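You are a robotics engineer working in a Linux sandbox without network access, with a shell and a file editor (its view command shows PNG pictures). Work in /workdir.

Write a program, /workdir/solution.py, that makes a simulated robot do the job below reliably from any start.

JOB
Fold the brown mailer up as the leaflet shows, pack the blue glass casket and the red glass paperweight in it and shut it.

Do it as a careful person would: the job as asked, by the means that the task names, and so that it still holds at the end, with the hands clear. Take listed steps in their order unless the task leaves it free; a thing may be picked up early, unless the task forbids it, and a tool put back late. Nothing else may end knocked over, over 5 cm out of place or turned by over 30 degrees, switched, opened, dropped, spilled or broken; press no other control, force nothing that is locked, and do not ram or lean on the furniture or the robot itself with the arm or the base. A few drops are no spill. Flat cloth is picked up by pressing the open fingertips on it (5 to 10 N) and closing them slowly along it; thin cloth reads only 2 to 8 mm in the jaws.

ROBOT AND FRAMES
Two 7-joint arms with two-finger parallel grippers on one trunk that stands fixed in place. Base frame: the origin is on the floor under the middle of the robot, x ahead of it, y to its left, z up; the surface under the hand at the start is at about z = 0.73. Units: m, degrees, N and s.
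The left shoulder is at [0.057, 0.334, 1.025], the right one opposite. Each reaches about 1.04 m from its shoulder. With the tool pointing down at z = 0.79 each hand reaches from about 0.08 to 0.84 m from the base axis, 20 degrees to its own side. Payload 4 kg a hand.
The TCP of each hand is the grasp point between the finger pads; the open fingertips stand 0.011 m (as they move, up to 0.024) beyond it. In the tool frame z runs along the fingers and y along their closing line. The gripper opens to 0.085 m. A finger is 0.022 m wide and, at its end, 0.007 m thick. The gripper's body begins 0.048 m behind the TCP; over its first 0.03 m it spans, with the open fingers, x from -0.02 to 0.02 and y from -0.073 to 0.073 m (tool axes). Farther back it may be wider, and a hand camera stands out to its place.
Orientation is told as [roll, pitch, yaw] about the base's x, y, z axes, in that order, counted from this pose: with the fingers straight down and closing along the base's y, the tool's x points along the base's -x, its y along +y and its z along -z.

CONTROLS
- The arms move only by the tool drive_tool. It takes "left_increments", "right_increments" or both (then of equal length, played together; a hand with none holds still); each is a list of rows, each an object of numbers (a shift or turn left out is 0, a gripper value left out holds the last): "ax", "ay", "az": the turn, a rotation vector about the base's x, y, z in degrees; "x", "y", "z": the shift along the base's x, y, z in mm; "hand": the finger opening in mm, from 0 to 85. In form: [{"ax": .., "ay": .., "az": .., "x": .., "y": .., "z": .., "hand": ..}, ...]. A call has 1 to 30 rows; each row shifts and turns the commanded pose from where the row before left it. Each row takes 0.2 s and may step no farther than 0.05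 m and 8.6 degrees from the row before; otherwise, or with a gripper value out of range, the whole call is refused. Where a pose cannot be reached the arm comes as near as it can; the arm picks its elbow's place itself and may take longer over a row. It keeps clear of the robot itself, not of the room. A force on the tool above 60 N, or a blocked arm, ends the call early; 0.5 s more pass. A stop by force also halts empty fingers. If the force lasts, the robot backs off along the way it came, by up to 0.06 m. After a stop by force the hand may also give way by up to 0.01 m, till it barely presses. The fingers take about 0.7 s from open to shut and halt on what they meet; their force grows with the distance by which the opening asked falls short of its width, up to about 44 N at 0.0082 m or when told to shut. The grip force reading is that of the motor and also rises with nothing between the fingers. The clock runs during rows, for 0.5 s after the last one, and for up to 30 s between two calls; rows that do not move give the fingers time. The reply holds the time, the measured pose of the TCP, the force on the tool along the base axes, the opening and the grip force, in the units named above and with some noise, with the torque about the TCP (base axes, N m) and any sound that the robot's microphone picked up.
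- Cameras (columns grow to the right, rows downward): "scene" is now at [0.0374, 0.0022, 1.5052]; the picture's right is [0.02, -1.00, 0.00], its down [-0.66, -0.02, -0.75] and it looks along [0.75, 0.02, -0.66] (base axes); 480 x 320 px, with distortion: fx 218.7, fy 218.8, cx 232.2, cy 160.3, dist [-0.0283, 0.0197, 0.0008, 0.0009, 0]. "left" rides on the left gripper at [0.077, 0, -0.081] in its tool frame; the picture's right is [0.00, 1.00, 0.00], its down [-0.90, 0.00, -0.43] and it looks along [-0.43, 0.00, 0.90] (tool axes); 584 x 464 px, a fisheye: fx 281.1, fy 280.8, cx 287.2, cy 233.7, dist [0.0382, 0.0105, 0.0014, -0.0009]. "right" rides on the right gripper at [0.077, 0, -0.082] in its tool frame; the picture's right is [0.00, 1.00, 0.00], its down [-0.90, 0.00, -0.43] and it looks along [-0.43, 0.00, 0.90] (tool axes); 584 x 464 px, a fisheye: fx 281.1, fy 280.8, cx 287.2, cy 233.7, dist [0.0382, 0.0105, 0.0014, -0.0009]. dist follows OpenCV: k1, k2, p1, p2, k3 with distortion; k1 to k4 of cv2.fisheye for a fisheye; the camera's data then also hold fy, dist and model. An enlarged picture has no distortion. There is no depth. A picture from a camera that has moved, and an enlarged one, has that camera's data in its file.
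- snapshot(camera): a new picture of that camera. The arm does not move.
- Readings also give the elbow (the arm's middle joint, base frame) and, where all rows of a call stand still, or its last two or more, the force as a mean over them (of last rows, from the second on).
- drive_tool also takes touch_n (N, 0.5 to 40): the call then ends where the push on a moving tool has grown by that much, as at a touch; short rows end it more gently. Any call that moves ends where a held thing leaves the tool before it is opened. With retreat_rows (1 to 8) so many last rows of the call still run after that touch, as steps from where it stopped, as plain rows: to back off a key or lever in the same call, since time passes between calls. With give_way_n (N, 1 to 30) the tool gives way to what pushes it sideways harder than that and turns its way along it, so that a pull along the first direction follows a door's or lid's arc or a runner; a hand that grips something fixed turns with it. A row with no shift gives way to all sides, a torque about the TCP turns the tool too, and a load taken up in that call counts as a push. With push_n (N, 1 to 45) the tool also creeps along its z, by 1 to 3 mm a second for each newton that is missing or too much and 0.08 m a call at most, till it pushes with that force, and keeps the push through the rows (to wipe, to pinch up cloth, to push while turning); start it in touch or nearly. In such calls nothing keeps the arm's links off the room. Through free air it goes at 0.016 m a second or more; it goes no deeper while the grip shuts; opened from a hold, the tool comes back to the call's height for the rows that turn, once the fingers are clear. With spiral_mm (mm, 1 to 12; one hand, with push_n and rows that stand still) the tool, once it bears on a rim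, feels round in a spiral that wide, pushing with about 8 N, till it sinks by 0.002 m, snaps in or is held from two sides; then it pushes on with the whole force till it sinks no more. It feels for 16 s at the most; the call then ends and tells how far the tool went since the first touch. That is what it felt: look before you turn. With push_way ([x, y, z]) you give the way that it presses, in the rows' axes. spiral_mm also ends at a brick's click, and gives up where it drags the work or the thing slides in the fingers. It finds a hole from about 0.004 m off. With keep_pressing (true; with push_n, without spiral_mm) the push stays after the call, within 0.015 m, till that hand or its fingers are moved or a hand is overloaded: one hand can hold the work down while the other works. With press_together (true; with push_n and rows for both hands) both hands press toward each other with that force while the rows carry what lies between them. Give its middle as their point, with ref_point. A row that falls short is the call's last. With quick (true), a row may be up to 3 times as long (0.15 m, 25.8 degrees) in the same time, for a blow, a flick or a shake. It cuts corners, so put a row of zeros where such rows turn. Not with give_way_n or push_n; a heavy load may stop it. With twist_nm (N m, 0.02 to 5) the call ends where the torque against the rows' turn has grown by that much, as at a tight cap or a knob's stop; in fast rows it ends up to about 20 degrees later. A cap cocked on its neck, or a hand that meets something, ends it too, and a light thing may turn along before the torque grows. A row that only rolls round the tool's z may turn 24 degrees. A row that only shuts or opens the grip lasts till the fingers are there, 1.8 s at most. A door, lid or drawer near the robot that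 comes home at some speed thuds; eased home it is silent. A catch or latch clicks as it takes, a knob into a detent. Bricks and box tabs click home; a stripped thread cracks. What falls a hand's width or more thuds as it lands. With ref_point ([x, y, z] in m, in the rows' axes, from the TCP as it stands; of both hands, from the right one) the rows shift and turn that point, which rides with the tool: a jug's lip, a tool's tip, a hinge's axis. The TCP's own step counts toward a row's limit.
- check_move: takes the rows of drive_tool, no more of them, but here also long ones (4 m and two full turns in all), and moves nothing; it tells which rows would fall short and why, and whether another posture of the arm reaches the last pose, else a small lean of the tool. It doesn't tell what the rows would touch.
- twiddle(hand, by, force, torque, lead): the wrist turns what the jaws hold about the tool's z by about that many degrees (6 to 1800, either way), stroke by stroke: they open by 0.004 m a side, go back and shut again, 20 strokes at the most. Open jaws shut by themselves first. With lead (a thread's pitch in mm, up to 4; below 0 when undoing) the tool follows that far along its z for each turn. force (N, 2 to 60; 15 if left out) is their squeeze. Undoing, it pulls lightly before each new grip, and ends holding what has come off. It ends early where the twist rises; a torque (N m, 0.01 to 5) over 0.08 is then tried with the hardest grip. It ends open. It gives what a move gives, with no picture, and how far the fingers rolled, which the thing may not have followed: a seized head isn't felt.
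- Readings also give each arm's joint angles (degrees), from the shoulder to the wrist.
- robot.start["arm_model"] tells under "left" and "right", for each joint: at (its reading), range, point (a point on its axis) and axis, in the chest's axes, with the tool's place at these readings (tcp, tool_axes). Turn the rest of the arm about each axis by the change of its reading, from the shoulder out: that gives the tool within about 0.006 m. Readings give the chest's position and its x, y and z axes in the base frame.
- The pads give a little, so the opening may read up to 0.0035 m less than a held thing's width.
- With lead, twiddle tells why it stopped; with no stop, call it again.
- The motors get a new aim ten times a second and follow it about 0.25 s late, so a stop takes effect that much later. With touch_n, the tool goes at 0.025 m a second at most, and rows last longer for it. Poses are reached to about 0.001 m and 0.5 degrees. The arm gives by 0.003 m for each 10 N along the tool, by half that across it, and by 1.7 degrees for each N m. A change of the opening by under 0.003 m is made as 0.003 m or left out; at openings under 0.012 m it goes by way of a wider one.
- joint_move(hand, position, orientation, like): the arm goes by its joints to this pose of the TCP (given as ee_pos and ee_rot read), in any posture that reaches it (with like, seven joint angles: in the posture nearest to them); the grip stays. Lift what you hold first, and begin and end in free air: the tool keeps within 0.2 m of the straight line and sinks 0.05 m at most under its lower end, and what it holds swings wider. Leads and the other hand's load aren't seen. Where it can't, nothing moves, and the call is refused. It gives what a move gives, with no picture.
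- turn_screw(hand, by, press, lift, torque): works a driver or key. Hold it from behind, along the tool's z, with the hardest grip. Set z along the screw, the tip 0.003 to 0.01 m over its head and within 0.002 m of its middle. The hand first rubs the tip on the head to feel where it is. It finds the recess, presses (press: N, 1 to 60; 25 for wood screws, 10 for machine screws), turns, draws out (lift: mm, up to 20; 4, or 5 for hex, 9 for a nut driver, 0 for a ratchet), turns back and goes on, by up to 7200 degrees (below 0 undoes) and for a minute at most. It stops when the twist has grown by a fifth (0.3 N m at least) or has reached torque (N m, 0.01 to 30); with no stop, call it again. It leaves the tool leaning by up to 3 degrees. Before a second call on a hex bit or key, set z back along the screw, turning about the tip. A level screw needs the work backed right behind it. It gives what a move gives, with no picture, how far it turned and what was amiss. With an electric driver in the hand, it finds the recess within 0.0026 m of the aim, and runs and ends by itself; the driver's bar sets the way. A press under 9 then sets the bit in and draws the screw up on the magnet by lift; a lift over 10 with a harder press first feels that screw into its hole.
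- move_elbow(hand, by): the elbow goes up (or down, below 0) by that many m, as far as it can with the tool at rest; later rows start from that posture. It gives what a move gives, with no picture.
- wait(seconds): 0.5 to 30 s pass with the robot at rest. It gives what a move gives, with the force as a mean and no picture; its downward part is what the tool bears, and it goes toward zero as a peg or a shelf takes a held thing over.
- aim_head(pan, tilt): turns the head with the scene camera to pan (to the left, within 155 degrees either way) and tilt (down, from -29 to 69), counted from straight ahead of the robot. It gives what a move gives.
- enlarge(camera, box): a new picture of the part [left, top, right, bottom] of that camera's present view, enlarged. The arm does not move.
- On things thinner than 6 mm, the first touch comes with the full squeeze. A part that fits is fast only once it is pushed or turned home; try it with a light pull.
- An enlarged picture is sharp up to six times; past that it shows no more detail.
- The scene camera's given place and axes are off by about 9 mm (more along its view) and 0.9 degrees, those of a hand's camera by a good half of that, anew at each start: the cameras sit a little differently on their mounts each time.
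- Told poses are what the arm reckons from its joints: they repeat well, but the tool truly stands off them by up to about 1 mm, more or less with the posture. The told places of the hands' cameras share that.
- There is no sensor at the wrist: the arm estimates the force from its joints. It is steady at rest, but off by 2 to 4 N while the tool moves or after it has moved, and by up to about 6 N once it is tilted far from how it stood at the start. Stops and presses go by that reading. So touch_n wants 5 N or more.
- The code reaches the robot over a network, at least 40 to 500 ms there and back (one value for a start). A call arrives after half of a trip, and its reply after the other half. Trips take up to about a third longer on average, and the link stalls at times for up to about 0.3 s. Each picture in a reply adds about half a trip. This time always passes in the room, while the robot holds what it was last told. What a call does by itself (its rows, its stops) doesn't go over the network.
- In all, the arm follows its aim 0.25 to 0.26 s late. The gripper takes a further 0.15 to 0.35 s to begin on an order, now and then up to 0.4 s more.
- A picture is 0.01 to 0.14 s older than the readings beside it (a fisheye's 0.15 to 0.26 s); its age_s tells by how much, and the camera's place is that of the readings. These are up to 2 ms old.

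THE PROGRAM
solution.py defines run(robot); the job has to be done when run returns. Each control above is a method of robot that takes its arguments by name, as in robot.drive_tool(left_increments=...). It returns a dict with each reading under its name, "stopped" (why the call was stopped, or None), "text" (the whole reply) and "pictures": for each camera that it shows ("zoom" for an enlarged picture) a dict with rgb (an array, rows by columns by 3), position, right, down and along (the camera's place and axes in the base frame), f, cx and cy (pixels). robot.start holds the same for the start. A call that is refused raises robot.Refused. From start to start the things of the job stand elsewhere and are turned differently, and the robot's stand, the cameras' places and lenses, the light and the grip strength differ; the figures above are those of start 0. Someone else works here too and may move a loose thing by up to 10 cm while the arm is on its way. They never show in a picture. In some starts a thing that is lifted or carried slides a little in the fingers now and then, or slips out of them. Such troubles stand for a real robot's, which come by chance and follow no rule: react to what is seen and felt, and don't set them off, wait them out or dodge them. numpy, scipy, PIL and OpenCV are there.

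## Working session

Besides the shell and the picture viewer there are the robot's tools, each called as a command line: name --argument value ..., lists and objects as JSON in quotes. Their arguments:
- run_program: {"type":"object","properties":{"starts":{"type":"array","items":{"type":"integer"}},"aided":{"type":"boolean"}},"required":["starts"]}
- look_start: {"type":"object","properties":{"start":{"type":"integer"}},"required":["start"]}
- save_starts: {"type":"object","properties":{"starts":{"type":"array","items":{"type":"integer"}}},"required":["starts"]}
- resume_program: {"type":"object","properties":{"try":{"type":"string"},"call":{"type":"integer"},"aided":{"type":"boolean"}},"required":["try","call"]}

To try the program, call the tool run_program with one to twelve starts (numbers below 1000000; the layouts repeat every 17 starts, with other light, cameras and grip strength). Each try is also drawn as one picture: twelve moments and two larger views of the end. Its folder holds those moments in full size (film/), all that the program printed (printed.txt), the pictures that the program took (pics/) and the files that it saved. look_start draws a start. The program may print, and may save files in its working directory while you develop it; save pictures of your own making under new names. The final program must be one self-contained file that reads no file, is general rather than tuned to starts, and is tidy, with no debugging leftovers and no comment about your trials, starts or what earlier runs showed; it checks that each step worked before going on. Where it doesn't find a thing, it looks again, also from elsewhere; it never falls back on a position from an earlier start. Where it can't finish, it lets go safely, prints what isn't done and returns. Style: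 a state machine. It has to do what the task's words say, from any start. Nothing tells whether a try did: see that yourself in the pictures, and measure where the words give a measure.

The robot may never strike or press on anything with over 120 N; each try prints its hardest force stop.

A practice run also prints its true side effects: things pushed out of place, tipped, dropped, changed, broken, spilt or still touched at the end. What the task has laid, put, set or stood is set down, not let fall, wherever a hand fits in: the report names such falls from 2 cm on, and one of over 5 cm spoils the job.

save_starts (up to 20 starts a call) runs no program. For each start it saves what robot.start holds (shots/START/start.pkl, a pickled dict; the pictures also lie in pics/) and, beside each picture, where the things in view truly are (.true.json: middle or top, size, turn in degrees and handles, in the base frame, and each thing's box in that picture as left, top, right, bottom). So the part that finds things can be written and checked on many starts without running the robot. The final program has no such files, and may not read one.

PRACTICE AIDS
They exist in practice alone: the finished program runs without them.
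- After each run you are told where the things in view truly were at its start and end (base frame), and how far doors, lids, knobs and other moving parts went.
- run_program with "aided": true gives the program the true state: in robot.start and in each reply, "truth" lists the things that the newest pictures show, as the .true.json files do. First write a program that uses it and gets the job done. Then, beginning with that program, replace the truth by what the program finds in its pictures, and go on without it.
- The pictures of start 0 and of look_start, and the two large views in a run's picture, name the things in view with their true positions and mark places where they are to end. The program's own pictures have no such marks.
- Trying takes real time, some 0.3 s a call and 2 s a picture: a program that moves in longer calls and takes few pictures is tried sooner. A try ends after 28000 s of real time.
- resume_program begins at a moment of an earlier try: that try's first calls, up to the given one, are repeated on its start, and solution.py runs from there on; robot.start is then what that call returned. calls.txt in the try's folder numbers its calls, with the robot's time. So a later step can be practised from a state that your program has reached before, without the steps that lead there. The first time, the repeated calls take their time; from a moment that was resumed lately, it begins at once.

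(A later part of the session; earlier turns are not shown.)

```bash
cd /workdir; sed -n 315,372p src/f_job.py; cat src/c_rig.py
```

```text
    def check_ears(self, side):
        ears = [ear(side, end) for end in WALL]
        angles = self.inspect({**dict.fromkeys(ears, (-19, 85)), "front": (64, 96), "back": (64, 96)})
        require(min(angles[name] for name in ears) > 55, "an ear still stands out")

    def square_walls(self):
        """Push the front and back walls upright again, as folding the ears drags them outward."""
        rig = self.rig
        self.hold_inside(LEFT, (0, 0))
        for end in (FRONT, BACK):
            start = behind_wall(end, 66)
            self.approach(RIGHT, start.moved(90, 0, 30))
            rig.move(RIGHT, [start.moved(50, 0, 0), start], 30)
            rig.move(RIGHT, [behind_wall(end, angle) for angle in (80, 88, 94, 94 + 3 * self.repeats)], 5)
            rig.wait(2)
            rig.move(RIGHT, [behind_wall(end, 80), start, start.moved(50, 0, 0), start.moved(90, 0, 30)])
            self.eyes.angles[WALL[end]] = 87
            self.step_aside(RIGHT)
            rig.home(RIGHT)
        self.unhold()

    def check_walls(self):
        angles = self.inspect({"front": (64, 96), "back": (64, 96)})
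        require(min(angles["front"], angles["back"]) > 82, "a wall leans outward")

    def side_bends(self, side):
        """Measure how far a side's outer wall is up and how far its inner wall is bent from that."""
        outer, top, inner = side_folds(side, 0, 0, 0)
        angles = self.eyes.measure(self.eyes.views(side), {outer: (0, 92), top: (-20, 120)})
        return angles[outer], angles[top] + angles.get(inner, 0)

    def lift_side(self, side):
        """Raise a side flap until its outer wall stands, starting the creases of the wall's top."""
        rig = self.rig
        self.hold_inside(-side, (-side * 4, 0))
        self.pry(side, Flap((side * 160, 0), (side, 0), 69, 1))
        stages = [(5, 48, 12, 0), (15, 50, 14, 0), (27, 50, 16, 0), (40, 48, 18, 3), (52, 50, 18, 8),
                  (65, 52, 18, 12), (78, 55, 18, 16), (91, 58, 18, 20), (91, 68, 18, 20)]
        rig.move(side, [under_side(side, *stage) for stage in stages], 10)
        rig.wait(3)
        back = [under_side(side, *stage) for stage in stages[:4:-1] + [(45, 35, 18, 12)]]
        rig.move(side, back + [back[-1].moved(side * 40, 0, 30)])
        self.eyes.angles.update(side_folds(side, 49, 11, 23))

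    def check_side_up(self, side):
        require(self.side_bends(side)[0] > 38, "the side wall stayed down")

    def crease_top(self, side):
        """Break the crease between the outer wall and its top, which the inner wall cannot lever over."""
        rig = self.rig
        self.hold_inside(-side, (-side * 4, 0))
        self.approach(side, on_ridge(side, 52, 10, 60, -30))
        rig.move(side, [on_ridge(side, *stage) for stage in ((52, 10, 60, -6), (70, 10, 58, 0), (90, 12, 55, 0))], 8)
        stiffness = 1 if side == RIGHT else 1.3
        stages = (90, 30, 45, 7), (89.5, 50, 30, 11), (88.5, 75, 10, 14), (88, 95, -7, 18)
        rig.move(side, [on_ridge(side, outer, top, lean, (depth + 2 * self.repeats) / stiffness)
                        for outer, top, lean, depth in stages for _ in range(3)], 4, turn=4)
        rig.wait(4)

# ---------------------------------------------------------------- arms and hands

SHOULDER = {LEFT: np.array([57, 334, 1025.0]), RIGHT: np.array([57, -334, 1025.0])}
HOME = {LEFT: (400, 540, 1000), RIGHT: (380, -400, 1000)}
HOME_JOINTS = {LEFT: [-30, 20, 0, 90, 0, 70, 0], RIGHT: [10, 20, 0, 90, 0, 70, 0]}
TOOL_AT_REST = np.diag([-1.0, 1, -1])
TIP_TO_WRIST, WRIST_REACH = 333, 690


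def tip_length(opening):
    """How far the fingertips stand beyond the TCP; they swing on links as the gripper closes."""
    return 11 + np.sqrt(57.1 ** 2 - (opening / 2 - 5.5) ** 2) - np.sqrt(57.1 ** 2 - 37 ** 2)


def tool_axes(fingers, camera):
    """Tool axes with the fingers pointing one way and the camera's side facing as near as may be another."""
    z = unit(fingers)
    x = unit(np.asarray(camera) - z * (z @ camera))
    return np.c_[x, np.cross(z, x), z]


def leaning(azimuth, lean, camera):
    """Tool axes of a hand that points down with its wrist leaning toward an azimuth."""
    return tool_axes(about_z(azimuth) @ about_v(lean) @ DOWN, camera)


def mirrored(side, axes):
    """The right hand's axes as they are, or mirrored for the left hand."""
    return np.diag([side, 1, 1]) @ axes @ np.diag([1, side, 1])


def corner_drop(axes):
    """How far the lowest corner of the closed fingertips lies below their middle."""
    return 11 * abs(axes[2, 0]) + 7 * abs(axes[2, 1])


def reaching(side, point, beyond=TIP_TO_WRIST, least=0, reach=WRIST_REACH):
    """The most upright direction of the fingers from which the arm reaches a point in the base frame."""
    inward = unit((SHOULDER[side] - point) * [1, 1, 0])
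    for lean in range(least, 60, 2):
        c, s = cos_sin(lean)
        fingers = DOWN * c - inward * s
        if np.linalg.norm(point - fingers * beyond - SHOULDER[side]) < reach:
            break
    return fingers


class Pose(namedtuple("Pose", "tip axes opening", defaults=[0])):
    """The point between the fingertips, the tool's axes and the opening, in the mailer's frame."""

    def moved(self, *shift):
        return self._replace(tip=np.add(self.tip, shift))

    def backed(self, length):
        return self._replace(tip=self.tip - self.axes[:, 2] * length)

    def opened(self, opening):
        return self._replace(opening=opening)


class Arm:
    """Kinematics of one arm in the base frame."""

    def __init__(self, start, side):
        model, chest = start["arm_model"][HAND[side]], np.array(start["chest axes"])
        self.at, self.limits = np.array(model["at"]), np.array(model["range"]).T + [[2], [-2]]
        self.points = (model["point"] @ chest + start["chest position"]) * 1000
        self.pivots = unit(model["axis"] @ chest)
        self.tcp = (model["tcp"] @ chest + start["chest position"]) * 1000
        self.axes = Rotation.from_matrix((model["tool_axes"] @ chest).T).as_matrix()

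    def forward(self, joints):
        turn, shift, points, pivots = np.eye(3), np.zeros(3), [], []
        for point, pivot, angle in zip(self.points, self.pivots, joints - self.at):
            points.append(turn @ point + shift)
            pivots.append(turn @ pivot)
            step = turned(pivot * angle)
            turn, shift = turn @ step, shift + turn @ (point - step @ point)
        return turn @ self.tcp + shift, turn @ self.axes, np.array(points), np.array(pivots)

    def solve(self, joints, tcp, axes):
        """Joint angles for a pose, found from the given ones; the last joint may wind without end."""
        joints, (low, high) = np.array(joints, float), self.limits.copy()
        low[6], high[6] = -720, 720
        for _ in range(60):
            now, now_axes, points, pivots = self.forward(joints)
            error = np.r_[(tcp - now) / 300, Rotation.from_matrix(axes @ now_axes.T).as_rotvec()]
            if np.linalg.norm(error) < 2e-3:
                break
            jacobian = np.r_[np.cross(pivots, now - points).T / 300, pivots.T]
            inverse = jacobian.T @ np.linalg.inv(jacobian @ jacobian.T + 1e-3 * np.eye(6))
            ease = -np.sign(joints) * np.maximum(0, abs(joints) - high + 12) * [0, .5, 0, 0, .5, .5, 0]
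            ease[2] = -.02 * joints[2]
            step = np.degrees(inverse @ error) + (np.eye(7) - inverse @ jacobian) @ ease
            joints = np.clip(joints + step * min(1, 15 / (abs(step).max() + 1e-9)), low, high)
        return joints


class Rig:
    """Both hands, moved through poses that are given in the mailer's frame."""

    def __init__(self, robot):
        self.robot, self.reading = robot, robot.start
        self.arms = {side: Arm(robot.start, side) for side in HAND}
        self.frame = Frame(0, 0, 0)
        self.aim = {side: self.tcp(side) for side in HAND}
        self.asked = {side: self.width(side) for side in HAND}
        self.braced = {}
        self.clicks = 0

    def call(self, control, **arguments):
        try:
            reply = getattr(self.robot, control)(**arguments)
        except self.robot.Refused as refusal:
            raise Setback(str(refusal)) from refusal
        if "left_ee_pos" in reply:
            self.reading = reply
        self.clicks += sum(line.count("click") for line in reply["text"].splitlines() if "heard" in line)
        return reply

    def read(self, side, name):
        return np.array(self.reading[f"{HAND[side]}_{name}"])

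    def width(self, side):
        return float(self.read(side, "gripper_width")) * 1000

    def force(self, side):
        return self.read(side, "ft_force") @ self.frame.axes

    def tcp(self, side):
        turn = Rotation.from_euler("xyz", self.read(side, "ee_rot"), degrees=True)
        return self.read(side, "ee_pos") * 1000, turn.as_matrix() @ TOOL_AT_REST

    def pose_of(self, tcp, axes, opening):
        return Pose(self.frame.from_world(tcp + axes[:, 2] * tip_length(opening)), self.frame.axes.T @ axes, opening)

    def tcp_of(self, pose):
        axes = self.frame.axes @ pose.axes
        return self.frame.to_world(pose.tip) - axes[:, 2] * tip_length(pose.opening), axes

    def pose(self, side):
        return self.pose_of(*self.tcp(side), max(self.asked[side], 0))

    def sync(self, *sides):
        """Count further moves from where the hands really are."""
        self.aim.update({side: self.tcp(side) for side in sides})

    def wait(self, seconds):
        self.call("wait", seconds=seconds)

    def rows(self, paths, step, turn):
        """Rows for drive_tool along the paths, and for each row the index of the pose that it heads for."""
        rows, heading = {side: [] for side in paths}, []
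        for i, poses in enumerate(zip(*paths.values())):
            legs = {}
            for side, pose in zip(paths, poses):
                (tcp, axes), (new_tcp, new_axes) = self.aim[side], self.tcp_of(pose)
                legs[side] = np.r_[new_tcp - tcp, Rotation.from_matrix(new_axes @ axes.T).as_rotvec(degrees=True)]
                self.aim[side] = new_tcp, new_axes
            count = max(int(max(np.linalg.norm(leg[:3]) / step, np.linalg.norm(leg[3:]) / turn)) + 1
                        for leg in legs.values())
            heading += [i] * count
            for side, pose in zip(paths, poses):
                row = dict(zip(("x", "y", "z", "ax", "ay", "az"), (legs[side] / count).tolist()))
                if abs(pose.opening - self.asked[side]) > .5:
                    row["hand"] = self.asked[side] = float(np.clip(pose.opening, 0, 85))
                rows[side] += [row] * count
        return rows, heading

    def play(self, rows, slack, options):
        """Send rows, going on past those that fall short by slack in all. Gives why and in which row it ended."""
        done = missed = 0
        while done < len(next(iter(rows.values()))):
            batch = {f"{HAND[side]}_increments": rows[side][done:done + 30] for side in rows}
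            reply = self.call("drive_tool", **batch, **options)
            if reply["stopped"]:
                row = re.search(r"row (\d+)", reply["stopped"])
                return reply["stopped"], done + (int(row[1]) - 1 if row else 0)
            short = re.search(r"row (\d+):[^;]*; short by ([\d.]+) m and ([\d.]+) degrees", reply["text"])
            missed += max(float(short[2]) * 1000, float(short[3])) if short else 0
            if missed > slack or "out of reach" in reply["text"] and not short:
                return "a pose is out of reach", done
            done += int(short[1]) if short else 30
        return None, done

    def move_both(self, paths, step=20, turn=7, slack=10, carrying=False, **options):
        """Drive hands along paths of equal length. Tells whether a touch that was asked for ended the move."""
        for _ in range(8):
            rows, heading = self.rows(paths, step, turn)
            reason, row = self.play(rows, slack, options)
            if reason is None:
                return False
            self.sync(*paths)
            self.asked.update(dict.fromkeys(paths, -1))
            if "changed by" in reason and "touch_n" in options:
                return True
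            if carrying or "left the tool" not in reason:
                break
            paths = {side: path[heading[row]:] for side, path in paths.items()}
        raise Setback(reason)

    def move(self, side, path, step=20, **options):
        return self.move_both({side: list(path)}, step, **options)

    def route(self, side, goal):
        """The straight way to a pose.

        The hand rolls on the half that is farther from the mailer, the way round that keeps its last joint in range.
        """
        (tcp, axes), (new_tcp, new_axes) = self.aim[side], self.tcp_of(goal)
        swing = unit(np.cross(axes[:, 2], new_axes[:, 2])) * np.degrees(
            np.arccos(np.clip(axes[:, 2] @ new_axes[:, 2], -1, 1)))
        rest = (turned(swing) @ axes).T @ new_axes
        roll = np.degrees(np.arctan2(rest[1, 0], rest[0, 0]))

        steps = np.arange(1, 9) / 8
        nearing = np.linalg.norm(new_tcp - self.frame.origin) < np.linalg.norm(tcp - self.frame.origin)
        rolled = np.clip(2 * steps - (not nearing), 0, 1)

        def way(roll):
            return [(tcp + (new_tcp - tcp) * t, turned(swing * t) @ axes @ about_z(roll * share))
                    for t, share in zip(steps, rolled)]

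        def winding(roll):
            joints = self.read(side, "joint angles")
            for target in way(roll):
                joints = self.arms[side].solve(joints, *target)
            return abs(joints[6])

        if winding(roll) > 150:
            roll = min(roll, roll - 360 * np.sign(roll), key=winding)
        return [self.pose_of(*target, goal.opening) for target in way(roll)]

    def fly_both(self, goals, **options):
        """Go through free air, and end with the elbows up, where they are clear of each other and the room."""
        for _ in range(2):
            self.sync(*goals)
            self.move_both({side: self.route(side, goal) for side, goal in goals.items()}, 45, 8.4, 80, **options)
            for side in goals:
                if abs(self.read(side, "joint angles")[2]) > 25:
                    self.call("move_elbow", hand=HAND[side], by=.4)
            off = max(max(np.linalg.norm(self.tcp(side)[0] - self.aim[side][0]),
                          abs(self.tcp(side)[1] - self.aim[side][1]).max() * 100) for side in goals)
            if off < 8:
                return
        require(off < 40, "a pose is out of reach")

    def fly(self, side, goal, **options):
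        self.fly_both({side: goal}, **options)

    def home(self, side):
        """Go by the joints to a place beside the work, in a posture that leaves the view free."""
        if np.linalg.norm(self.tcp(side)[0] - HOME[side]) > 10:
            reply = self.call("joint_move", hand=HAND[side], position=[x / 1000 for x in HOME[side]],
                              orientation=[0, 0, 180], like=HOME_JOINTS[side])
            require(not reply["stopped"], reply["stopped"])
        self.sync(side)

    def rise(self, side, height=260):
        """Go straight up, clear of the mailer."""
        self.sync(side)
        pose = self.pose(side)
        if pose.tip[2] < height - 20:
            self.move(side, [pose.moved(0, 0, height - pose.tip[2])], 45)

    def press(self, side, force, rows, shift=(0, 0)):
        """Push down with a force and keep pushing, shifting sideways in the first three rows."""
        self.braced[side] = self.braced.get(side, 0) + np.r_[shift, 0]
        x, y, _ = (self.frame.axes @ np.r_[shift, 0] / 3).tolist()
        increments = {f"{HAND[side]}_increments": [{"x": x, "y": y}] * 3 + [{"x": 0}] * (rows - 3)}
        reply = self.call("drive_tool", **increments, push_n=force, push_way=[0, 0, -1], keep_pressing=True)
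        self.sync(side)
        require(not reply["stopped"], reply["stopped"])

    def stop_pressing(self, side):
        """Lift a pressing hand, taking back its sideways shift as the push fades so that it drags nothing."""
        self.sync(side)
        eased = self.pose(side).moved(*(UP * 18 - self.braced.pop(side)))
        self.move(side, [eased, eased.moved(0, 0, 16)], 11)
        self.sync(side)
```

```bash
cd /workdir; cat src/a_base.py src/e_poses.py
```

```text
"""Fold a flat mailer into a box, pack two glass things in it and shut it.

Lengths are in mm and angles in degrees. The mailer's frame has its origin on the table under the middle
of the base panel, u toward the right side wall, v toward the lid and z up.
"""
import re
from collections import Counter, namedtuple

import cv2
import numpy as np
from scipy.optimize import least_squares
from scipy.spatial.transform import Rotation

TABLE_Z = 730.0
UP, DOWN = np.array([0, 0, 1.0]), np.array([0, 0, -1.0])
LEFT, RIGHT = -1, 1
FRONT, BACK = -1, 1
HAND = {LEFT: "left", RIGHT: "right"}
SUFFIX = {LEFT: "L", RIGHT: "R"}


class Setback(Exception):
    """A step did not go as it should. It may name an earlier state to go back to."""

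    def __init__(self, reason, back_to=None):
        super().__init__(reason)
        self.back_to = back_to


def require(condition, reason, back_to=None):
    if not condition:
        raise Setback(reason, back_to)


# ---------------------------------------------------------------- geometry

def cos_sin(angle):
    return np.cos(np.radians(angle)), np.sin(np.radians(angle))


def wrap(angle):
    return (angle + 180) % 360 - 180


def unit(vector):
    vector = np.asarray(vector, float)
    return vector / (np.linalg.norm(vector, axis=-1, keepdims=True) + 1e-12)


def turned(vector):
    """Rotation matrix of a rotation vector given in degrees."""
    return cv2.Rodrigues(np.radians(np.asarray(vector, float)))[0]


def about_u(angle):
    return turned([angle, 0, 0])


def about_v(angle):
    return turned([0, angle, 0])


def about_z(angle):
    return turned([0, 0, angle])


def spaced(outline, gap):
    """Points along a closed outline, at most gap apart, and the direction of the outline at each."""
    points, ways = [], []
    for a, b in zip(outline, np.roll(outline, -1, 0)):
        count = int(np.ceil(np.linalg.norm(b - a) / gap))
        points += [a + (b - a) * (i + .5) / count for i in range(count)]
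        ways += [unit(b - a)] * count
    return np.array(points), np.array(ways)


def distance(place, other):
    """How far apart two places on the table are, with a degree of heading counted as 3 mm."""
    return np.linalg.norm([*(place[:2] - other[:2]), 3 * wrap(place[2] - other[2])])


class Frame:
    """A place and a heading on the table."""

    def __init__(self, x, y, yaw):
        self.place = np.array([x, y, yaw], float)
        self.origin = np.array([x, y, TABLE_Z])
        self.axes = about_z(yaw)

    def to_world(self, points):
        return np.asarray(points, float) @ self.axes.T + self.origin

    def from_world(self, points):
        return (np.asarray(points, float) - self.origin) @ self.axes


# ---------------------------------------------------------------- the mailer

CARD_THICKNESS = 3.0


class Panel:
    """A panel of the flat blank, hinged to its parent at a point and lying away from it in a direction."""

    def __init__(self, parent, hinge, away, outline):
        self.parent, self.away = parent, away
        self.hinge = np.r_[hinge, CARD_THICKNESS / 2]
        outline = np.array(outline, float)
        if cv2.contourArea(outline.astype(np.float32), oriented=True) < 0:
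            outline = outline[::-1]
        self.corners = np.c_[outline, np.full(len(outline), CARD_THICKNESS / 2)]
        self.rim, self.along = spaced(self.corners, 6)
        self.outward = np.cross(self.along, UP)


def cut_panels():
    def symmetric(half):
        return half + [(-u, v) for u, v in half[::-1]]

    panels = {
        "base": Panel(None, (0, 0), None, symmetric([(88.3, -56.5), (88.3, 56.5)])),
        "front": Panel("base", (0, -56.5), (0, -1),
                       symmetric([(3, -114), (9, -118), (11, -124.5), (85, -124.5), (85, -56.5)])),
        "back": Panel("base", (0, 56.5), (0, 1), symmetric([(85, 56.5), (85, 124.6)])),
        "lid": Panel("back", (0, 124.6), (0, 1), symmetric([(77, 124.6), (77, 234.4)])),
        "tuck": Panel("lid", (0, 234.4), (0, 1),
                      symmetric([(72, 234.4), (72, 273), (69, 284), (61, 292), (50, 295)])),
    }
    lug = [(85, 58.8), (133, 58.8), (137, 63), (137, 106), (113, 120), (85, 121.5)]
    wing = [(77, 127), (89, 127.5), (100, 131), (113, 141), (125, 155), (135, 172), (135, 207), (77, 227)]
    outer = [(88.3, -56.5), (96, -58), (156.3, -58), (156.3, 58), (96, 58), (88.3, 56.5)]
    top = [(156.3, -54), (163, -54), (163, 54), (156.3, 54)]
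    inner = [(163, 53.5), (229, 51), (229, 41), (231.5, 39), (231.5, 21), (229, 19)]
    inner += [(u, -v) for u, v in inner[::-1]]
    for side, x in SUFFIX.items():
        for name, parent, hinge, outline in (
                ("back ear", "back", 85, lug), ("front ear", "front", 85, [(u, -v) for u, v in lug]),
                ("wing", "lid", 77, wing), ("outer", "base", 88.3, outer),
                ("top", "outer" + x, 156.3, top), ("inner", "top" + x, 163, inner)):
            panels[name + x] = Panel(parent, (side * hinge, 0), (side, 0), [(side * u, v) for u, v in outline])
    return panels


PANELS = cut_panels()
WALL = {FRONT: "front", BACK: "back"}


def folded(angles):
    """For each panel, the rotation and shift that take it from the flat blank to its place at these folds."""
    places = {"base": (np.eye(3), np.zeros(3))}
    for name, panel in PANELS.items():
        if panel.parent:
            fold = turned(np.array([panel.away[1], -panel.away[0], 0.0]) * angles.get(name, 0))
            axes, shift = places[panel.parent]
            places[name] = axes @ fold, axes @ (panel.hinge - fold @ panel.hinge) + shift
    return places


def on_panel(name, point, angles):
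    """Where a point of the flat panel comes to lie, and the panel's axes there."""
    axes, shift = folded(angles)[name]
    return axes @ np.asarray(point, float) + shift, axes


RIM = np.vstack([panel.rim for panel in PANELS.values()])
RIM_ALONG = np.vstack([panel.along for panel in PANELS.values()])
RIM_OUTWARD = np.vstack([panel.outward for panel in PANELS.values()])
RIM_PANEL = np.concatenate([[i] * len(panel.rim) for i, panel in enumerate(PANELS.values())])


def rim_at(frame, angles, offset=0.0):
    """The rim points of all panels in the base frame; offset moves them within the flat blank first."""
    axes, shifts = (np.array(x)[RIM_PANEL] for x in zip(*folded(angles).values()))
    return frame.to_world(np.einsum("nij,nj->ni", axes, RIM + offset) + shifts)


# ---------------------------------------------------------------- hand poses at the mailer

ERECTED = {"front": 89, "back": 89, **{name + x: angle for x in "LR" for name, angle in (
    ("front ear", 90), ("back ear", 90), ("outer", 90), ("top", 92), ("inner", 88))}}


def against(name, point, angles, axes):
    """Closed fingertips against the outer face of a panel, at a point of the flat blank."""
    spot, panel = on_panel(name, [*point, 0], angles)
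    tip = spot + axes[:, :2] @ ([10, 5] * np.tanh(-5 * panel[:, 2] @ axes[:, :2]))
    return Pose(np.r_[tip[:2], max(tip[2], corner_drop(axes) + 1)], axes)


class Flap:
    """Poses in which the narrow side of the closed fingers lifts a flap that lies on the table."""

    def __init__(self, hinge, away, length, camera):
        self.hinge, self.away = np.r_[hinge, 0.0], np.r_[away, 0.0]
        self.length, self.camera = length, camera

    def nose(self, out, height, lean=0):
        """The fingers' leading corner this far out from the hinge and this high, leaning over the flap."""
        c, s = cos_sin(lean)
        return Pose(self.hinge + self.away * (out + 11 * c) + UP * (height + 11 * s),
                    tool_axes(self.away * s + DOWN * c, self.away * self.camera))

    def at(self, angle, bite, lap=0, lean=0):
        """The flap held at an angle; the fingers press in by bite and reach below its edge by lap."""
        c, s = cos_sin(angle)
        if angle <= 90:
            return self.nose(self.length * c + 1.5 * s - bite * c ** .5, self.length * s - .5 - lap, lean)
        return self.nose((self.length - lap) * c + 1.5 * s, (self.length - lap) * s + 1.5 - 1.5 * c, lean)


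def corner_cage(place, corner, side, heading, gap):
    """Closed fingertips on the table in a notch between an ear and a side wall of the blank lying at a place."""
    frame = Frame(*place)
    half = (11, 7) if heading % 180 == 0 else (7, 11)
    point = frame.to_world([corner[0] * (137 + gap + half[0]), corner[1] * (58 + gap + half[1]), 0])
    axes = tool_axes(reaching(side, point), about_z(place[2] + heading)[:, 0])
    return point + UP * (corner_drop(axes) - 2), axes


def wing_pinch(back, wing, out, opening):
    """The left wing between the fingers, whose tips are this far out from its crease."""
    tip, panel = on_panel("wingL", [-77 - out, 188, 1.5], {"back": back, "wingL": wing})
    return Pose(tip, tool_axes(panel[:, 0], panel[:, 1]), opening)


def behind_back_wall(angle):
    def blend(values):
        return np.interp(angle, [45, 70, 95, 120, 150], values)

    axes = leaning(blend([168, 162, 160, 163, 170]), blend([64, 61, 58, 52, 48]), UP)
    return against("back", (-62, blend([122, 118, 114, 112, 110])), {"back": angle}, axes)


def ear(side, end):
    return f"{WALL[end]} ear{SUFFIX[side]}"


def behind_ear(side, end, angle):
    def blend(back, front):
        return np.interp(angle, [0, 45, 90, 150], back if end == BACK else front)

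    name = ear(side, end)
    axes = leaning(blend([160, 172, 188, 198], [186, 182, 178, 174]), blend([57, 57, 60, 62], [57] * 4), [0, 1, 0])
    point = side * (85 + blend([36, 36, 36, 38], [38, 36, 33, 36])), end * 83
    return against(name, point, {WALL[end]: 86, name: angle}, mirrored(-side, axes))


def behind_wall(end, angle):
    """The right hand behind the front wall, or behind the root of the wing that the back wall carries."""
    if end == BACK:
        return against("wingR", (97, 160), {"back": angle}, mirrored(LEFT, leaning(165, 55, [0, 1, 0])))
    return against("front", (68, -98.5), {"front": angle}, mirrored(LEFT, leaning(190, 57, [0, 1, 0])))


def side_folds(side, outer, top, inner):
    return {"outer" + SUFFIX[side]: outer, "top" + SUFFIX[side]: top, "inner" + SUFFIX[side]: inner}


def under_side(side, outer, bend, lap, lean):
    """The fingers lifting a side flap by its edge; bend is shared by the two creases of the wall's top."""
    name, angles = "inner" + SUFFIX[side], side_folds(side, outer, bend / 2, bend / 2)
    axes = mirrored(side, about_u(8 * outer / 90) @ leaning(0, lean, [1, 0, 0]))
    if outer + bend + lean > 95:
        return against(name, (side * (229 - lap), 0), angles, axes)
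    return Pose(on_panel(name, [side * 229, 0, 0], angles)[0] + axes[:, 2] * lap + axes[:, 0] * 9, axes)


def on_ridge(side, outer, top, lean, depth):
    """The fingertips on the crease between a side wall's top and its inner wall."""
    axes = mirrored(side, about_u(8) @ leaning(0, lean, [1, 0, 0]))
    ridge, _ = on_panel("inner" + SUFFIX[side], [side * 163, 0, 0], side_folds(side, outer, top, 27))
    return Pose(ridge + axes[:, 2] * depth + axes[:, 0] * 2, axes)


def astride_side(side, outer, top, inner, out, lean, opening=None):
    """One finger on the inner wall, this far from its crease; the other on the outer wall unless opened wider."""
    spot, _ = on_panel("inner" + SUFFIX[side], [side * (163 + out), 0, 0], side_folds(side, outer, top, inner))
    axes = about_v(side * lean) @ about_u(22) @ tool_axes(DOWN, [0, 1, 0])
    across = axes[:, 1] * np.sign(axes[0, 1]) * side
    if opening is None:
        opening = (89.8 - side * spot[0]) / abs(across[0])
    return Pose(spot + across * opening / 2 + [0, 2, 4], axes, opening)


def wall_pinch(side, opening):
    return Pose(np.array([side * 85.0, -24, 48]), about_u(20) @ tool_axes(DOWN, [0, -1, 0]), opening)


def tuck_pinch(angle, opening):
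    """The tuck's right corner between the fingers."""
    tip, panel = on_panel("tuck", [42, 262.4, 1.5], {**ERECTED, "tuck": angle})
    c, s = cos_sin(55)
    return Pose(tip, tool_axes(panel @ [-s, -c, 0], panel @ [c, -s, 0]), opening)


def behind_wing(side, angle):
    name = "wing" + SUFFIX[side]
    axes = mirrored(-side, leaning(np.interp(angle, [0, 45, 90, 150], [160, 172, 188, 200]), 72, [0, 1, 0]))
    return against(name, (side * 117, 176.6), {**ERECTED, name: angle}, axes)


def astride_lid(lid, tuck, opening=None):
    """One finger on the tuck, the other on the lid unless opened wider."""
    angles, lean = {**ERECTED, "lid": lid + 1, "tuck": tuck}, np.interp(lid, [20, 55], [0, 20])
    out = np.interp(tuck, [70, 100], [45, 42]) - np.interp(lid, [0, 45, 60, 73], [0, 2, 7, 14])
    spot, _ = on_panel("tuck", [0, 234.4 + out, 0], angles)
    across = np.r_[0, cos_sin(lean)]
    if opening is None:
        point, panel = on_panel("lid", [0, 180, 0], angles)
        opening = (point - spot) @ panel[:, 2] / (across @ panel[:, 2])
    return Pose(spot + across * opening / 2, about_u(lean) @ tool_axes(DOWN, [-1, 0, 0]), opening)


def on_lid(lid, lean=0, opening=76):
    """One finger on the lid, the other clear in front of the box."""
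    spot, _ = on_panel("lid", [0, 189.4, 0], {**ERECTED, "lid": lid + 1})
    return Pose(spot - np.r_[0, cos_sin(lean)] * opening / 2, about_u(lean) @ tool_axes(DOWN, [-1, 0, 0]), opening)
```

```bash
cd /workdir; cat src/d_eyes.py; cat src/z_dev.py; cat src/mk.sh; cat tmp/ed.py tmp/sum.py tmp/rl.sh
```

```text
# ---------------------------------------------------------------- looking

# berth: where along the box the thing is to lie; tilt: how far it is tipped as it is set down there
Thing = namedtuple("Thing", "name width length height berth tilt")
CASKET = Thing("blue glass casket", 54, 86, 24, -38, 15)
PAPERWEIGHT = Thing("red glass paperweight", 53, 60, 21, 35, 13)
BOARD_HEIGHT = 10.0


def coloured(view, thing):
    """Where a picture shows the thing's glass."""
    if thing is CASKET:
        return view.lit & (view.blue - view.red > .35) & (view.blue > .05)
    return view.lit & (view.red > .85) & (view.blue > 0)


def spot_thing(view, thing):
    """Roughly where the thing's colour lies on the green table, or None."""
    plan = TableMap(view, 4, BOARD_HEIGHT + thing.height)
    mask = np.uint8(plan.of(coloured(view, thing) & view.top) > .3)
    count, labels, stats, _ = cv2.connectedComponentsWithStats(cv2.dilate(mask, np.ones((7, 7))))
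    if count < 2:
        return None
    cells = (labels == 1 + stats[1:, cv2.CC_STAT_AREA].argmax()) & (mask > 0)
    return np.array([plan.x[cells].mean(), plan.y[cells].mean()]) if cells.sum() > 12 else None


def fit_thing(view, thing, near):
    """Find the thing's white rim and its glass in the level plane through a point, around that point.

    Gives the match's score, the middle of the thing's top and the heading across its width.
    """
    plan, size = TableMap(view, 1, near[2] - TABLE_Z, near[:2] - 120, (241, 241)), 56
    white = plan.of(view.light.min(2))
    glass = cv2.morphologyEx(plan.of(coloured(view, thing)), cv2.MORPH_CLOSE,
                             cv2.getStructuringElement(cv2.MORPH_ELLIPSE, (35, 35)))
    x, y = np.mgrid[-size:size + 1, -size:size + 1]
    results = []
    for yaw in range(0, 180, 2):
        c, s = cos_sin(yaw)
        across, along = abs(x * c + y * s), abs(y * c - x * s)
        depth = np.minimum(thing.width / 2 - across, thing.length / 2 - along)
        inset = depth if thing is CASKET else np.minimum(depth, thing.width / 2 - across / 2 - along * .866)
        rim, inside, outside, core, ring = (np.float32(band / band.sum()) for band in (
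            np.clip(1.9 - abs(depth - 2.6), 0, 1), abs(depth - 7) < 1.5, abs(depth + 1.5) < 1.5,
            inset > 5.5, abs(inset) < 3))
        contrast = cv2.matchTemplate(white, rim - (inside + outside) / 2, cv2.TM_CCORR)
        shape = cv2.matchTemplate(glass, core - ring, cv2.TM_CCORR)
        _, score, _, (column, row) = cv2.minMaxLoc(contrast * np.maximum(shape, 0) ** 2)
        results.append((score, plan.x[row + size, column + size], plan.y[row + size, column + size], yaw))
    score, x, y, yaw = max(results)
    return score, np.array([x, y, near[2]]), yaw


def meeting(eyes, points):
    """Where two sight lines come nearest to each other, and how far apart they pass there."""
    ways = np.subtract(points, eyes)
    lengths = np.linalg.lstsq(np.c_[ways[0], -ways[1]], eyes[1] - eyes[0], rcond=None)[0]
    ends = eyes + ways * lengths[:, None]
    return ends.mean(0), np.linalg.norm(ends[0] - ends[1])


class Eyes:
    """The three cameras, and what they have shown of the mailer's place and folds."""

    def __init__(self, rig):
        self.rig = rig
        self.mounts = {camera: np.zeros(6) for camera in ("scene", *HAND.values())}
        self.casts, self.angles = {}, {}
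        self.wide, self.calibrated_at = None, np.zeros(3)

    def snapshot(self, camera):
        return View(camera, self.rig.call("snapshot", camera=camera)["pictures"][camera], self.mounts, self.casts)

    def overview(self):
        self.wide = self.snapshot("scene")
        return self.wide

    def close_up(self, points=None):
        """An enlarged scene picture of some points, or of the mailer."""
        pixels = self.wide.project(rim_at(self.rig.frame, self.angles) if points is None else points)
        rows, columns = self.wide.card.shape
        half = np.array([1.5, 1]) * min(rows / 2 - 1, (np.ptp(pixels, axis=0) / [3, 2]).max() + 14)
        middle = np.clip((pixels.min(0) + pixels.max(0)) / 2, half, [columns, rows] - half)
        reply = self.rig.call("enlarge", camera="scene", box=[int(x) for x in np.r_[middle - half, middle + half]])
        return View("scene", reply["pictures"]["zoom"], self.mounts, self.casts)

    def hand_view(self, side):
        self.rig.wait(.5)
        return self.snapshot(HAND[side])

    def view_from_above(self, side, point, spin=0, height=250, least=8):
        """Bring a hand's camera over a point in the base frame, turned by spin from facing away from the robot."""
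        fingers = reaching(side, point, height + TIP_TO_WRIST, least)
        axes = tool_axes(fingers, about_z(spin) @ unit((point - SHOULDER[side]) * [1, 1, 0]))
        tcp = point - fingers * height - axes[:, 0] * 60
        self.rig.fly(side, self.rig.pose_of(tcp, axes, self.rig.asked[side]))
        return self.hand_view(side)

    def find_mailer(self):
        """Look round with the head for the flat blank."""
        self.angles = {}
        for pan, tilt in ((8, 52), (30, 52), (-15, 52), (8, 40)):
            self.rig.call("aim_head", pan=pan, tilt=tilt)
            self.casts = {}
            frame = find_blank(self.overview())
            if frame is not None:
                self.rig.frame = frame
                return
        raise Setback("the flat mailer is not in view")

    def calibrate(self):
        """Use the flat blank's outline, seen from several sides, to correct the cameras' mounts."""
        rig, views, self.calibrated_at = self.rig, [], np.zeros(3)
        middle = rig.frame.to_world([0, 50, 0])
        for side in HAND:
            for x, y, spin, height in ((-20, -120, -75, 240), (50, 0, 0, 170), (-20, 120, 75, 240))[::side]:
                views.append(self.view_from_above(side, middle + [x, y, 0], spin, height))
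            rig.home(side)
        views.append(self.overview())
        rig.frame = fit_mailer(views, find_blank(views[0]) or rig.frame, {}, calibrate=True).frame
        views.append(self.close_up())
        rig.frame = fit_mailer(views, rig.frame, {}, calibrate=True).frame
        matches = [view.edges(rig.frame, {}, 2) for view in views]
        if any(len(points) < 40 or wrong > .2 * len(points) for points, _, _, wrong in matches):
            self.mounts.update({camera: np.zeros(6) for camera in self.mounts})
            raise Setback("the pictures of the mailer do not agree")
        self.calibrated_at = rig.frame.place

    def search(self, views):
        """Find the mailer again by its silhouette when it is no longer where it was."""
        def score(place):
            return sum(view.overlap(Frame(*place), self.angles) for view in views)

        def climb(place):
            for step in (24, 12, 6, 3):
                for _ in range(8):
                    nearby = [place] + [place + way * [step, step, step / 3] for way in np.r_[np.eye(3), -np.eye(3)]]
                    place = max(nearby, key=score)
                    if place is nearby[0]:
                        break
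            return place

        grid = self.rig.frame.place + np.mgrid[-120:121:40, -120:121:40, 0:1].reshape(3, -1).T
        return Frame(*max((climb(max(grid + [0, 0, turn], key=score)) for turn in (0, -28, 28)), key=score))

    def settle(self, views, free=()):
        """Update the mailer's place, and the named folds, from pictures."""
        fit = fit_mailer(views, self.rig.frame, self.angles, free)
        if fit.points < 40 or fit.share < .8:
            views = views + [self.overview()]
            again = fit_mailer(views, self.search(views), self.angles, free)
            fit = max(fit, again, key=lambda fit: fit.share * min(fit.points, 40))
        require(fit.points >= 20 and fit.share > .5, "the mailer is not where it is looked for")
        self.rig.frame, self.angles = fit.frame, fit.angles

    def views(self, *sides):
        return [self.hand_view(side) for side in sides] + [self.close_up()]

    def track(self, *sides):
        self.settle(self.views(*sides))

    def measure(self, views, spans):
        """Find folds anew, each within a span of angles, and give all folds."""
        def best(name, low, high):
            def score(angle):
                overlap = sum(view.overlap(self.rig.frame, {**self.angles, name: angle}) for view in views)
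                return overlap - 2 * abs(angle - expected.get(name, 0))

            return max(range(low, high + 1, 4), key=score)

        expected = dict(self.angles)
        for _ in range(3):
            before = self.rig.frame.place
            for name in list(spans) * min(2, len(spans)):
                self.angles[name] = best(name, *spans[name])
            self.settle(views, tuple(spans))
            if np.linalg.norm(self.rig.frame.place - before) < 10:
                break
        return self.angles

    def find_thing(self, thing):
        """Roughly where the thing's top is, from the head or, failing that, from the right hand."""
        spot = spot_thing(self.overview(), thing)
        if spot is None:
            self.rig.rise(RIGHT)
            self.rig.home(RIGHT)
            spot = spot_thing(self.overview(), thing)
        for point in ((560, -160, TABLE_Z), self.rig.frame.to_world([60, -60, 0]), (680, -300, TABLE_Z)):
            if spot is None:
                spot = spot_thing(self.view_from_above(RIGHT, np.array(point), height=300), thing)
        require(spot is not None, f"the {thing.name} is not in view")
        return np.r_[spot, TABLE_Z + BOARD_HEIGHT + thing.height]

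    def locate_thing(self, thing):
        """The middle of the thing's top and its heading, where the sight lines of two close views meet."""
        top = self.find_thing(thing)
        self.rig.rise(RIGHT, 150)
        views = []
        for spin in (-25, 25):
            views.append(self.view_from_above(RIGHT, top + about_z(spin) @ [0, spin, 0], spin, 120))
            score, top, _ = fit_thing(views[-1], thing, top)
            require(score > .08, f"the {thing.name} is not where it was seen")
        for _ in range(2):
            fits = [fit_thing(view, thing, top) for view in views]
            top, gap = meeting([view.eye() for view in views], [fit[1] for fit in fits])
        require(gap < 4 and -10 < top[2] - TABLE_Z - thing.height < 40, f"the {thing.name} has moved")
        return top, fits[-1][2]


class Layout:
    """The free part of the table around the flat blank, from the scene camera."""

    def __init__(self, view, frame):
        self.plan = plan = TableMap(view, 5)
        blank = cv2.dilate(np.uint8(plan.of(view.silhouette(frame, {})) > 0), np.ones((5, 5))) > 0
        bare = cv2.morphologyEx(np.uint8(plan.of(view.table) > .5), cv2.MORPH_OPEN, np.ones((5, 5))) > 0
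        columns = bare.any(0) & (abs(plan.y[0] - frame.place[1]) < 400)
        self.edge = np.percentile(plan.x[bare.argmax(0)[columns], 0], 35)
        taken = np.uint8(~bare & ~blank & (plan.x > self.edge + 25))
        taken &= cv2.dilate(cv2.erode(taken, np.ones((7, 7))), np.ones((19, 19)))
        outside, inside = (cv2.distanceTransform(mask, cv2.DIST_L2, 5) for mask in (1 - taken, taken))
        self.room = (outside - inside) * plan.cell
        self.goal = self.best_place()

    def crowding(self, place, outline, margin):
        """By how much the outline, laid at a place, comes nearer than margin to other things."""
        cells = (Frame(*place).to_world(outline)[:, :2] - self.plan.corner) / self.plan.cell
        rows, columns = np.clip(cells.round().astype(int), 0, np.array(self.room.shape) - 1).T
        return np.maximum(0, margin - self.room[rows, columns]).max()

    def unfitness(self, place):
        """Zero where the blank can be folded: square to the robot, within reach and with room for the hands."""
        x, y, yaw = place
        sides = np.array([(u * side, v, 0) for u in (245, 262) for v in range(-30, 31, 10) for side in HAND])
        reach = 2 * max(0, 450 + .2 * (y - 200) - x, 195 - y) + max(0, x - 510, x + .8 * (y - 200) - 525)
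        return (3 * self.crowding(place, np.r_[RIM, sides], 12) + 3 * max(0, self.edge + 45 - x) + reach
                + 5 * max(0, abs(wrap(yaw + 87)) - 3))

    def best_place(self):
        def cost(place):
            nearby = [place + shift for shift in ((10, 10, 0), (-10, -10, 0), (10, -10, 0), (-10, 10, 0))]
            return sum(map(self.unfitness, nearby)) + .1 * np.linalg.norm(place[:2] - [480, 200])

        return min(np.mgrid[400:601:10, 150:351:10, -87:-86].reshape(3, -1).T, key=cost)

    def suits(self, place, slack):
        return distance(place, self.goal) < slack / 2 or self.unfitness(place) < self.unfitness(self.goal) + slack

    def packing_place(self):
        """A place for the folded box, toward the middle of the robot as far as there is room."""
        x = max(475, self.edge + 65)
        place = np.array([x, 130, np.interp(x, [480, 530], [-83, -87])])
        while self.crowding(place, PANELS["base"].rim, 110) > 0 and place[1] < self.goal[1]:
            place[1] += 10
        return place

    def way(self, start):
        """Places from start to the goal, turning about the blank's middle and swerving round other things."""
        middle, goal, left = np.array([0, 60, 0]), self.goal, distance(start, self.goal)
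        if left < 25:  # aim beyond the goal by the play of the fingertips in the notches
            goal = goal + (goal - start) * 11 / max(left, 11)
        a, b = (Frame(*place).to_world(middle)[:2] for place in (start, goal))
        turn = wrap(goal[2] - start[2])

        def path(swerve):
            places = []
            for t in np.linspace(0, 1, 21):
                yaw = start[2] + turn * t
                centre = a + (b - a) * t + swerve * min(1, 5 * t, 5 - 5 * t)
                places.append(np.r_[centre - (about_z(yaw) @ middle)[:2], yaw])
            return places

        def cost(swerve):
            return .1 * np.linalg.norm(swerve) + sum(
                self.crowding(place, RIM[::2], 25) + max(0, self.edge + 110 - Frame(*place).to_world(middle)[0])
                for place in path(swerve))

        return path(min(np.mgrid[-60:61:20, -60:121:20].reshape(2, -1).T, key=cost))



# ================= development hooks
import pickle, sys, os
np.set_printoptions(precision=1, suppress=True, linewidth=200)
LOG = open('log.txt', 'w')
def say(*a): print(*a, file=LOG, flush=True)
_print = print
def print(*a, **k): _print(*a, **k) if k else _print('PRINT', *a, file=LOG, flush=True) or (str(a[0]).startswith(('Not done', 'The mailer is', 'crash')) and _print(str(a[0])[:60]))
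TRUTH, FRESH, NPIC = {}, {}, [0]
_N = {'front wall': 'front', 'back wall': 'back', 'lid': 'lid', 'tuck flap': 'tuck'}
for _s, _x in (('left', 'L'), ('right', 'R')):
    for _a, _b in (('back ear', 'back ear'), ('front ear', 'front ear'), ('lid wing', 'wing'), ('outer wall', 'outer'), ('wall top', 'top'), ('inner wall', 'inner')): _N[_s + ' ' + _a] = _b + _x
def _short(n): return ''.join(w[0] for w in n[:-1].split()) + n[-1] if n[-1] in 'LR' else n[:2]
def _tang(T): return {_N[n]: t['now'] for n, t in T.items() if n in _N and 'now' in t}
def _side(x):
    A = _tang(TRUTH); k = side_folds(x, 0, 0, 0); return " ".join("%.1f" % A[n] for n in k) + " tab u%.1f z%.1f" % tuple(abs(on_panel("inner" + SUFFIX[x], [x * 231.5, 30, 1.5], A)[0][[0]]).tolist() + [on_panel("inner" + SUFFIX[x], [x * 231.5, 30, 1.5], A)[0][2]])
def _tplace():
    m = TRUTH.get('brown mailer'); return None if m is None else np.r_[np.array(m['centre'][:2]) * 1000, m['yaw']]
def _caller():
    f = sys._getframe(2); out = []
    while f:
        if isinstance(f.f_locals.get('self'), Job) and f.f_code.co_name not in ('approach', '<listcomp>', 'inspect', 'view_from_left_hand', 'step_aside', 'side_bends'): out.append('%s:%d' % (f.f_code.co_name, f.f_lineno))
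        f = f.f_back
    return out[0] if out else ''
_call = Rig.call; _last = [{}]
def call(self, control, **a):
    r = _call(self, control, **a); FRESH.clear()
    for t in r.get('truth') or []: n = t['name'].replace('brown mailer ', ''); TRUTH[n] = FRESH[n] = t
    if control in ('drive_tool', 'joint_move', 'move_elbow') or control == 'wait' and a['seconds'] > .6:
        o = '  %-18s %4.0f' % (_caller(), r['time_s']) + {'move_elbow': ' ELBOW', 'joint_move': ' JM'}.get(control, '')
        for s in HAND:
            if HAND[s] + '_increments' in a or a.get('hand') == HAND[s]:
                o += ' %s%s F%s w%.0f e%.0f q%d/%d/%d/%d' % (HAND[s][0], self.pose_of(*self.tcp(s), self.width(s)).tip.round().astype(int), self.force(s).round().astype(int), self.width(s), np.linalg.norm(self.tcp(s)[0] - self.aim[s][0]), *self.read(s, 'joint angles')[[2, 4, 5, 6]])
        A = _tang(FRESH); ch = {n: v for n, v in A.items() if abs(v - _last[0].get(n, 0)) > 1.5}; _last[0].update(ch)
        o += ' ' + ' '.join('%s=%.0f' % (_short(n), v) for n, v in sorted(ch.items()))
        if _caller().startswith(('roll_in', 'drop_tabs', 'seat_tabs', 'x_')):
            o += ''.join(' | %s g%.0f w%.1f' % (_side(s), self.read(s, 'gripper_force'), self.width(s)) for s in HAND if HAND[s] + '_increments' in a)
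        if r['stopped']: o += ' STOP ' + str(r['stopped'])[:90]
        o += ''.join(' ' + l.replace('hand out of reach, approached as far as the arm can', 'SHORT')[:150] for l in r['text'].split('\n') if 'heard' in l or 'out of reach' in l and control != 'move_elbow' or 'stops so far' in l)
        say(re.sub(r'(?<=\S) +', ' ', o).replace('[ ', '['))
    return r
Rig.call = call
_vinit = View.__init__
def vinit(self, camera, picture, *a): _vinit(self, camera, picture, *a); self.raw = picture; self.truth = dict(FRESH)
View.__init__ = vinit
def _dump(eyes, views, tag, **k):
    NPIC[0] += 1
    pickle.dump(dict(views=[(v.camera, {**v.raw, 'rgb': cv2.imencode('.png', v.raw['rgb'])[1]}) for v in views], mounts=eyes.mounts, casts=eyes.casts, place=eyes.rig.frame.place, angles=dict(eyes.angles), tang=_tang(TRUTH), tplace=_tplace(), truth=dict(TRUTH), tag=tag, wide={k: v for k, v in eyes.wide.raw.items() if k != 'rgb'}, **k), open('v%03d.pkl' % NPIC[0], 'wb'))
_settle = Eyes.settle; _fit = fit_mailer; _q = [0]
def fit_mailer(*a, **k): r = _fit(*a, **k); _q[0] = r[2:]; return r
def settle(self, views, free=()):
    _dump(self, views, _caller(), free=free); before = self.rig.frame.place
    try: _settle(self, views, free)
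    finally:
        tp = _tplace(); A = _tang(TRUTH)
        say('SEE %d %s at %s moved %s err %s n=%d q=%.2f' % (NPIC[0], _caller(), self.rig.frame.place, self.rig.frame.place - before, None if tp is None else self.rig.frame.place - tp, *_q[0]), ' '.join('%s=%.0f/%.0f' % (_short(n), v, A.get(n, -99)) for n, v in sorted(self.angles.items()) if n in free or n in A and abs(v - A[n]) > 6))
Eyes.settle = settle
_cal = Eyes.calibrate
def calibrate(self):
    _cal(self); tp = _tplace(); say('CAL', self.rig.frame.place, None if tp is None else self.rig.frame.place - tp, _q[0], *self.mounts.values(), *[(c * 100).round() for c in map(np.array, self.casts.values())])
Eyes.calibrate = calibrate
_ft = fit_thing; _seen = []
def fit_thing(view, thing, near):
    r = _ft(view, thing, near); t = TRUTH.get(thing.name)
    if not any(view is v for v in _seen): _seen[:] = _seen[-2:] + [view]; _dump(JOB[0].eyes, [view], 'thing', thing=tuple(thing), near=near)
    say('THING', NPIC[0], thing.name[:4], '%.2f' % r[0], r[1], *([] if t is None else ['err', r[1] - np.r_[t['centre'][:2], t.get('foot_top_z', [0, 0])[1]] * 1000, round((r[2] - t['yaw'] - (90 if thing is PAPERWEIGHT else 0) + 90) % 180 - 90), 'tilt', t.get('tilt')])); return r
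JOB, CALLS, MODEL = [], [0], [None]
class _Stop(Exception): pass
_attempt = attempt
def attempt(job, name, action):
    JOB[:] = [job]; r = job.rig
    if action is STATES[name].step:
        L = job.layout
        pickle.dump(dict(state=name, mounts=job.eyes.mounts, casts=job.eyes.casts, angles=job.eyes.angles, place=r.frame.place, asked=r.asked, holder=job.holder, braced=r.braced, clicks=r.clicks, layout=L and dict(edge=L.edge, goal=L.goal, room=L.room.astype(np.float16)), wide=job.eyes.wide and job.eyes.wide.raw, model=MODEL[0], calls=CALLS[0], aim=r.aim), open('state_%03d.pkl' % CALLS[0], 'wb'))
        say('STATE', name, 'call', CALLS[0], 'try', job.repeats + 1, *(['goal', L.goal, 'edge', L.edge] if 'blank' in name else []))
        if name == STOP_AT: raise _Stop
    def logged(job, *a):
        try: action(job, *a)
        except Setback as e:
            say('FAIL', name, action.__name__, repr(e)[:200])
            if HALT: raise _Stop
            raise
    return _attempt(job, name, logged)
_call2 = Rig.call
def call2(self, control, **a):
    CALLS[0] += 1; return _call2(self, control, **a)
Rig.call = call2
_run = run
def run(robot):
    global STOP_AT
    if RESUME and robot.start['time_s'] > 1:
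        pass
        S = pickle.load(open(RESUME, 'rb')); CALLS[0] = S['calls']; MODEL[0] = S['model']; robot.start.update({k: v for k, v in S['model'].items() if k not in robot.start})
        _init = Job.__init__
        def init(self, robot):
            _init(self, robot); self.eyes.mounts.update(S['mounts']); self.eyes.angles = S['angles']; self.rig.frame = Frame(*S['place']); self.rig.asked = S['asked']; self.holder = S['holder']
            self.rig.braced = S.get('braced', {}); self.rig.clicks = S.get('clicks', 0); self.rig.aim = S.get('aim', self.rig.aim)
            if 'left_ee_pos' not in robot.start: self.rig.wait(.5)
            self.eyes.casts.update(S.get('casts', dict(left=(-.2, -.23), right=(-.16, -.27)))); self.eyes.wide = View('scene', S['wide'], self.eyes.mounts, self.eyes.casts)
            L = self.layout = Layout.__new__(Layout); L.edge = S['layout']['edge']; L.room = S['layout']['room'].astype(np.float32); L.plan = TableMap(self.eyes.wide, 5); L.goal = L.best_place()
        Job.__init__ = init
        for n in list(STATES):
            if n == (FIRST or S['state']): break
            del STATES[n]
    else: MODEL[0] = {k: robot.start[k] for k in ('arm_model', 'chest axes', 'chest position')}
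    try: _run(robot)
    except _Stop: print('stopped')
    except Exception:
        import traceback; say(traceback.format_exc()); print('crash')
#!/bin/bash
# mk.sh [final] ; env RESUME=state pkl, FIRST=state name, STOP=state name, HALT=1 (stop at first setback), EXTRA=file
cd /workdir/src; cat [a-f]_*.py > /workdir/solution.py
if [ "$1" != final ]; then
echo -e "\nSTOP_AT='$STOP'; RESUME='$RESUME'; FIRST='$FIRST'; HALT='$HALT'" >> /workdir/solution.py; cat z_dev.py $EXTRA >> /workdir/solution.py
fi
python3 -m py_compile /workdir/solution.py && echo built
def ed(f,*pairs):
    p='/workdir/src/'+f; s=open(p).read()
    for a,b in zip(pairs[::2],pairs[1::2]):
        assert s.count(a)==1,(s.count(a),a); s=s.replace(a,b)
    open(p,'w').write(s)
# summary of a batch: python3 tmp/sum.py 053
import sys,glob,re,os
import numpy as np
for d in sorted(glob.glob('/workdir/runs/%s*'%sys.argv[1]),key=lambda d:int(d.split('start')[1])):
    if not os.path.exists(d+'/log.txt'): continue
    L=open(d+'/log.txt').read().split('\n'); E=[];Q=[]; st=''
    out=[]
    for l in L:
        if l.startswith('STATE'): st=l
        m=re.search(r'err \[(.*?)\] n=(\d+) q=([\d.]+)',l)
        if m and l.startswith('SEE'): E.append([float(x) for x in m[1].split()]); Q.append(float(m[3]))
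        m=re.search(r'moved \[(.*?)\]',l)
        if l.startswith('SEE') and m and 'square' not in l and np.abs([float(x) for x in m[1].split()]).max()>9: out.append('   '+l[:130])
        if l.startswith('FAIL'): out.append('   c'+re.search(r'call (\d+)',st)[1]+' '+l[5:].replace('Setback','')[:150])
        if l.startswith('Traceback') or 'Error' in l: out.append('   '+l[:150])
    E=np.abs(np.array(E)) if E else np.zeros((1,3))
    print(d.split('/')[-1],'| last',st[6:40],'| err p90',np.percentile(E,90,0).round(1),'max',E.max(0).round(1),'qmin',min(Q,default=0),'|',next((l[6:40] for l in L[::-1] if l.startswith('PRINT')),''))
    print('\n'.join(out[:int(os.environ.get('N',8))])) if out else None
#!/bin/bash
# roll log
grep "|\|FAIL\|Trace\|Error\|SEE.*check_side" /workdir/runs/$1*/log.txt | sed 's/ q-\?[0-9]*\/[-0-9\/]*//; s/STOP stopped[^|]*/STOP/; s/ [a-z]*[RL]=[-0-9]*//g; s/ w[0-9]* e/ e/; s/^ *//; s/ [a-z][a-z]=[0-9]*//g' | cut -c1-130 | tail -n +${2:-1}
```

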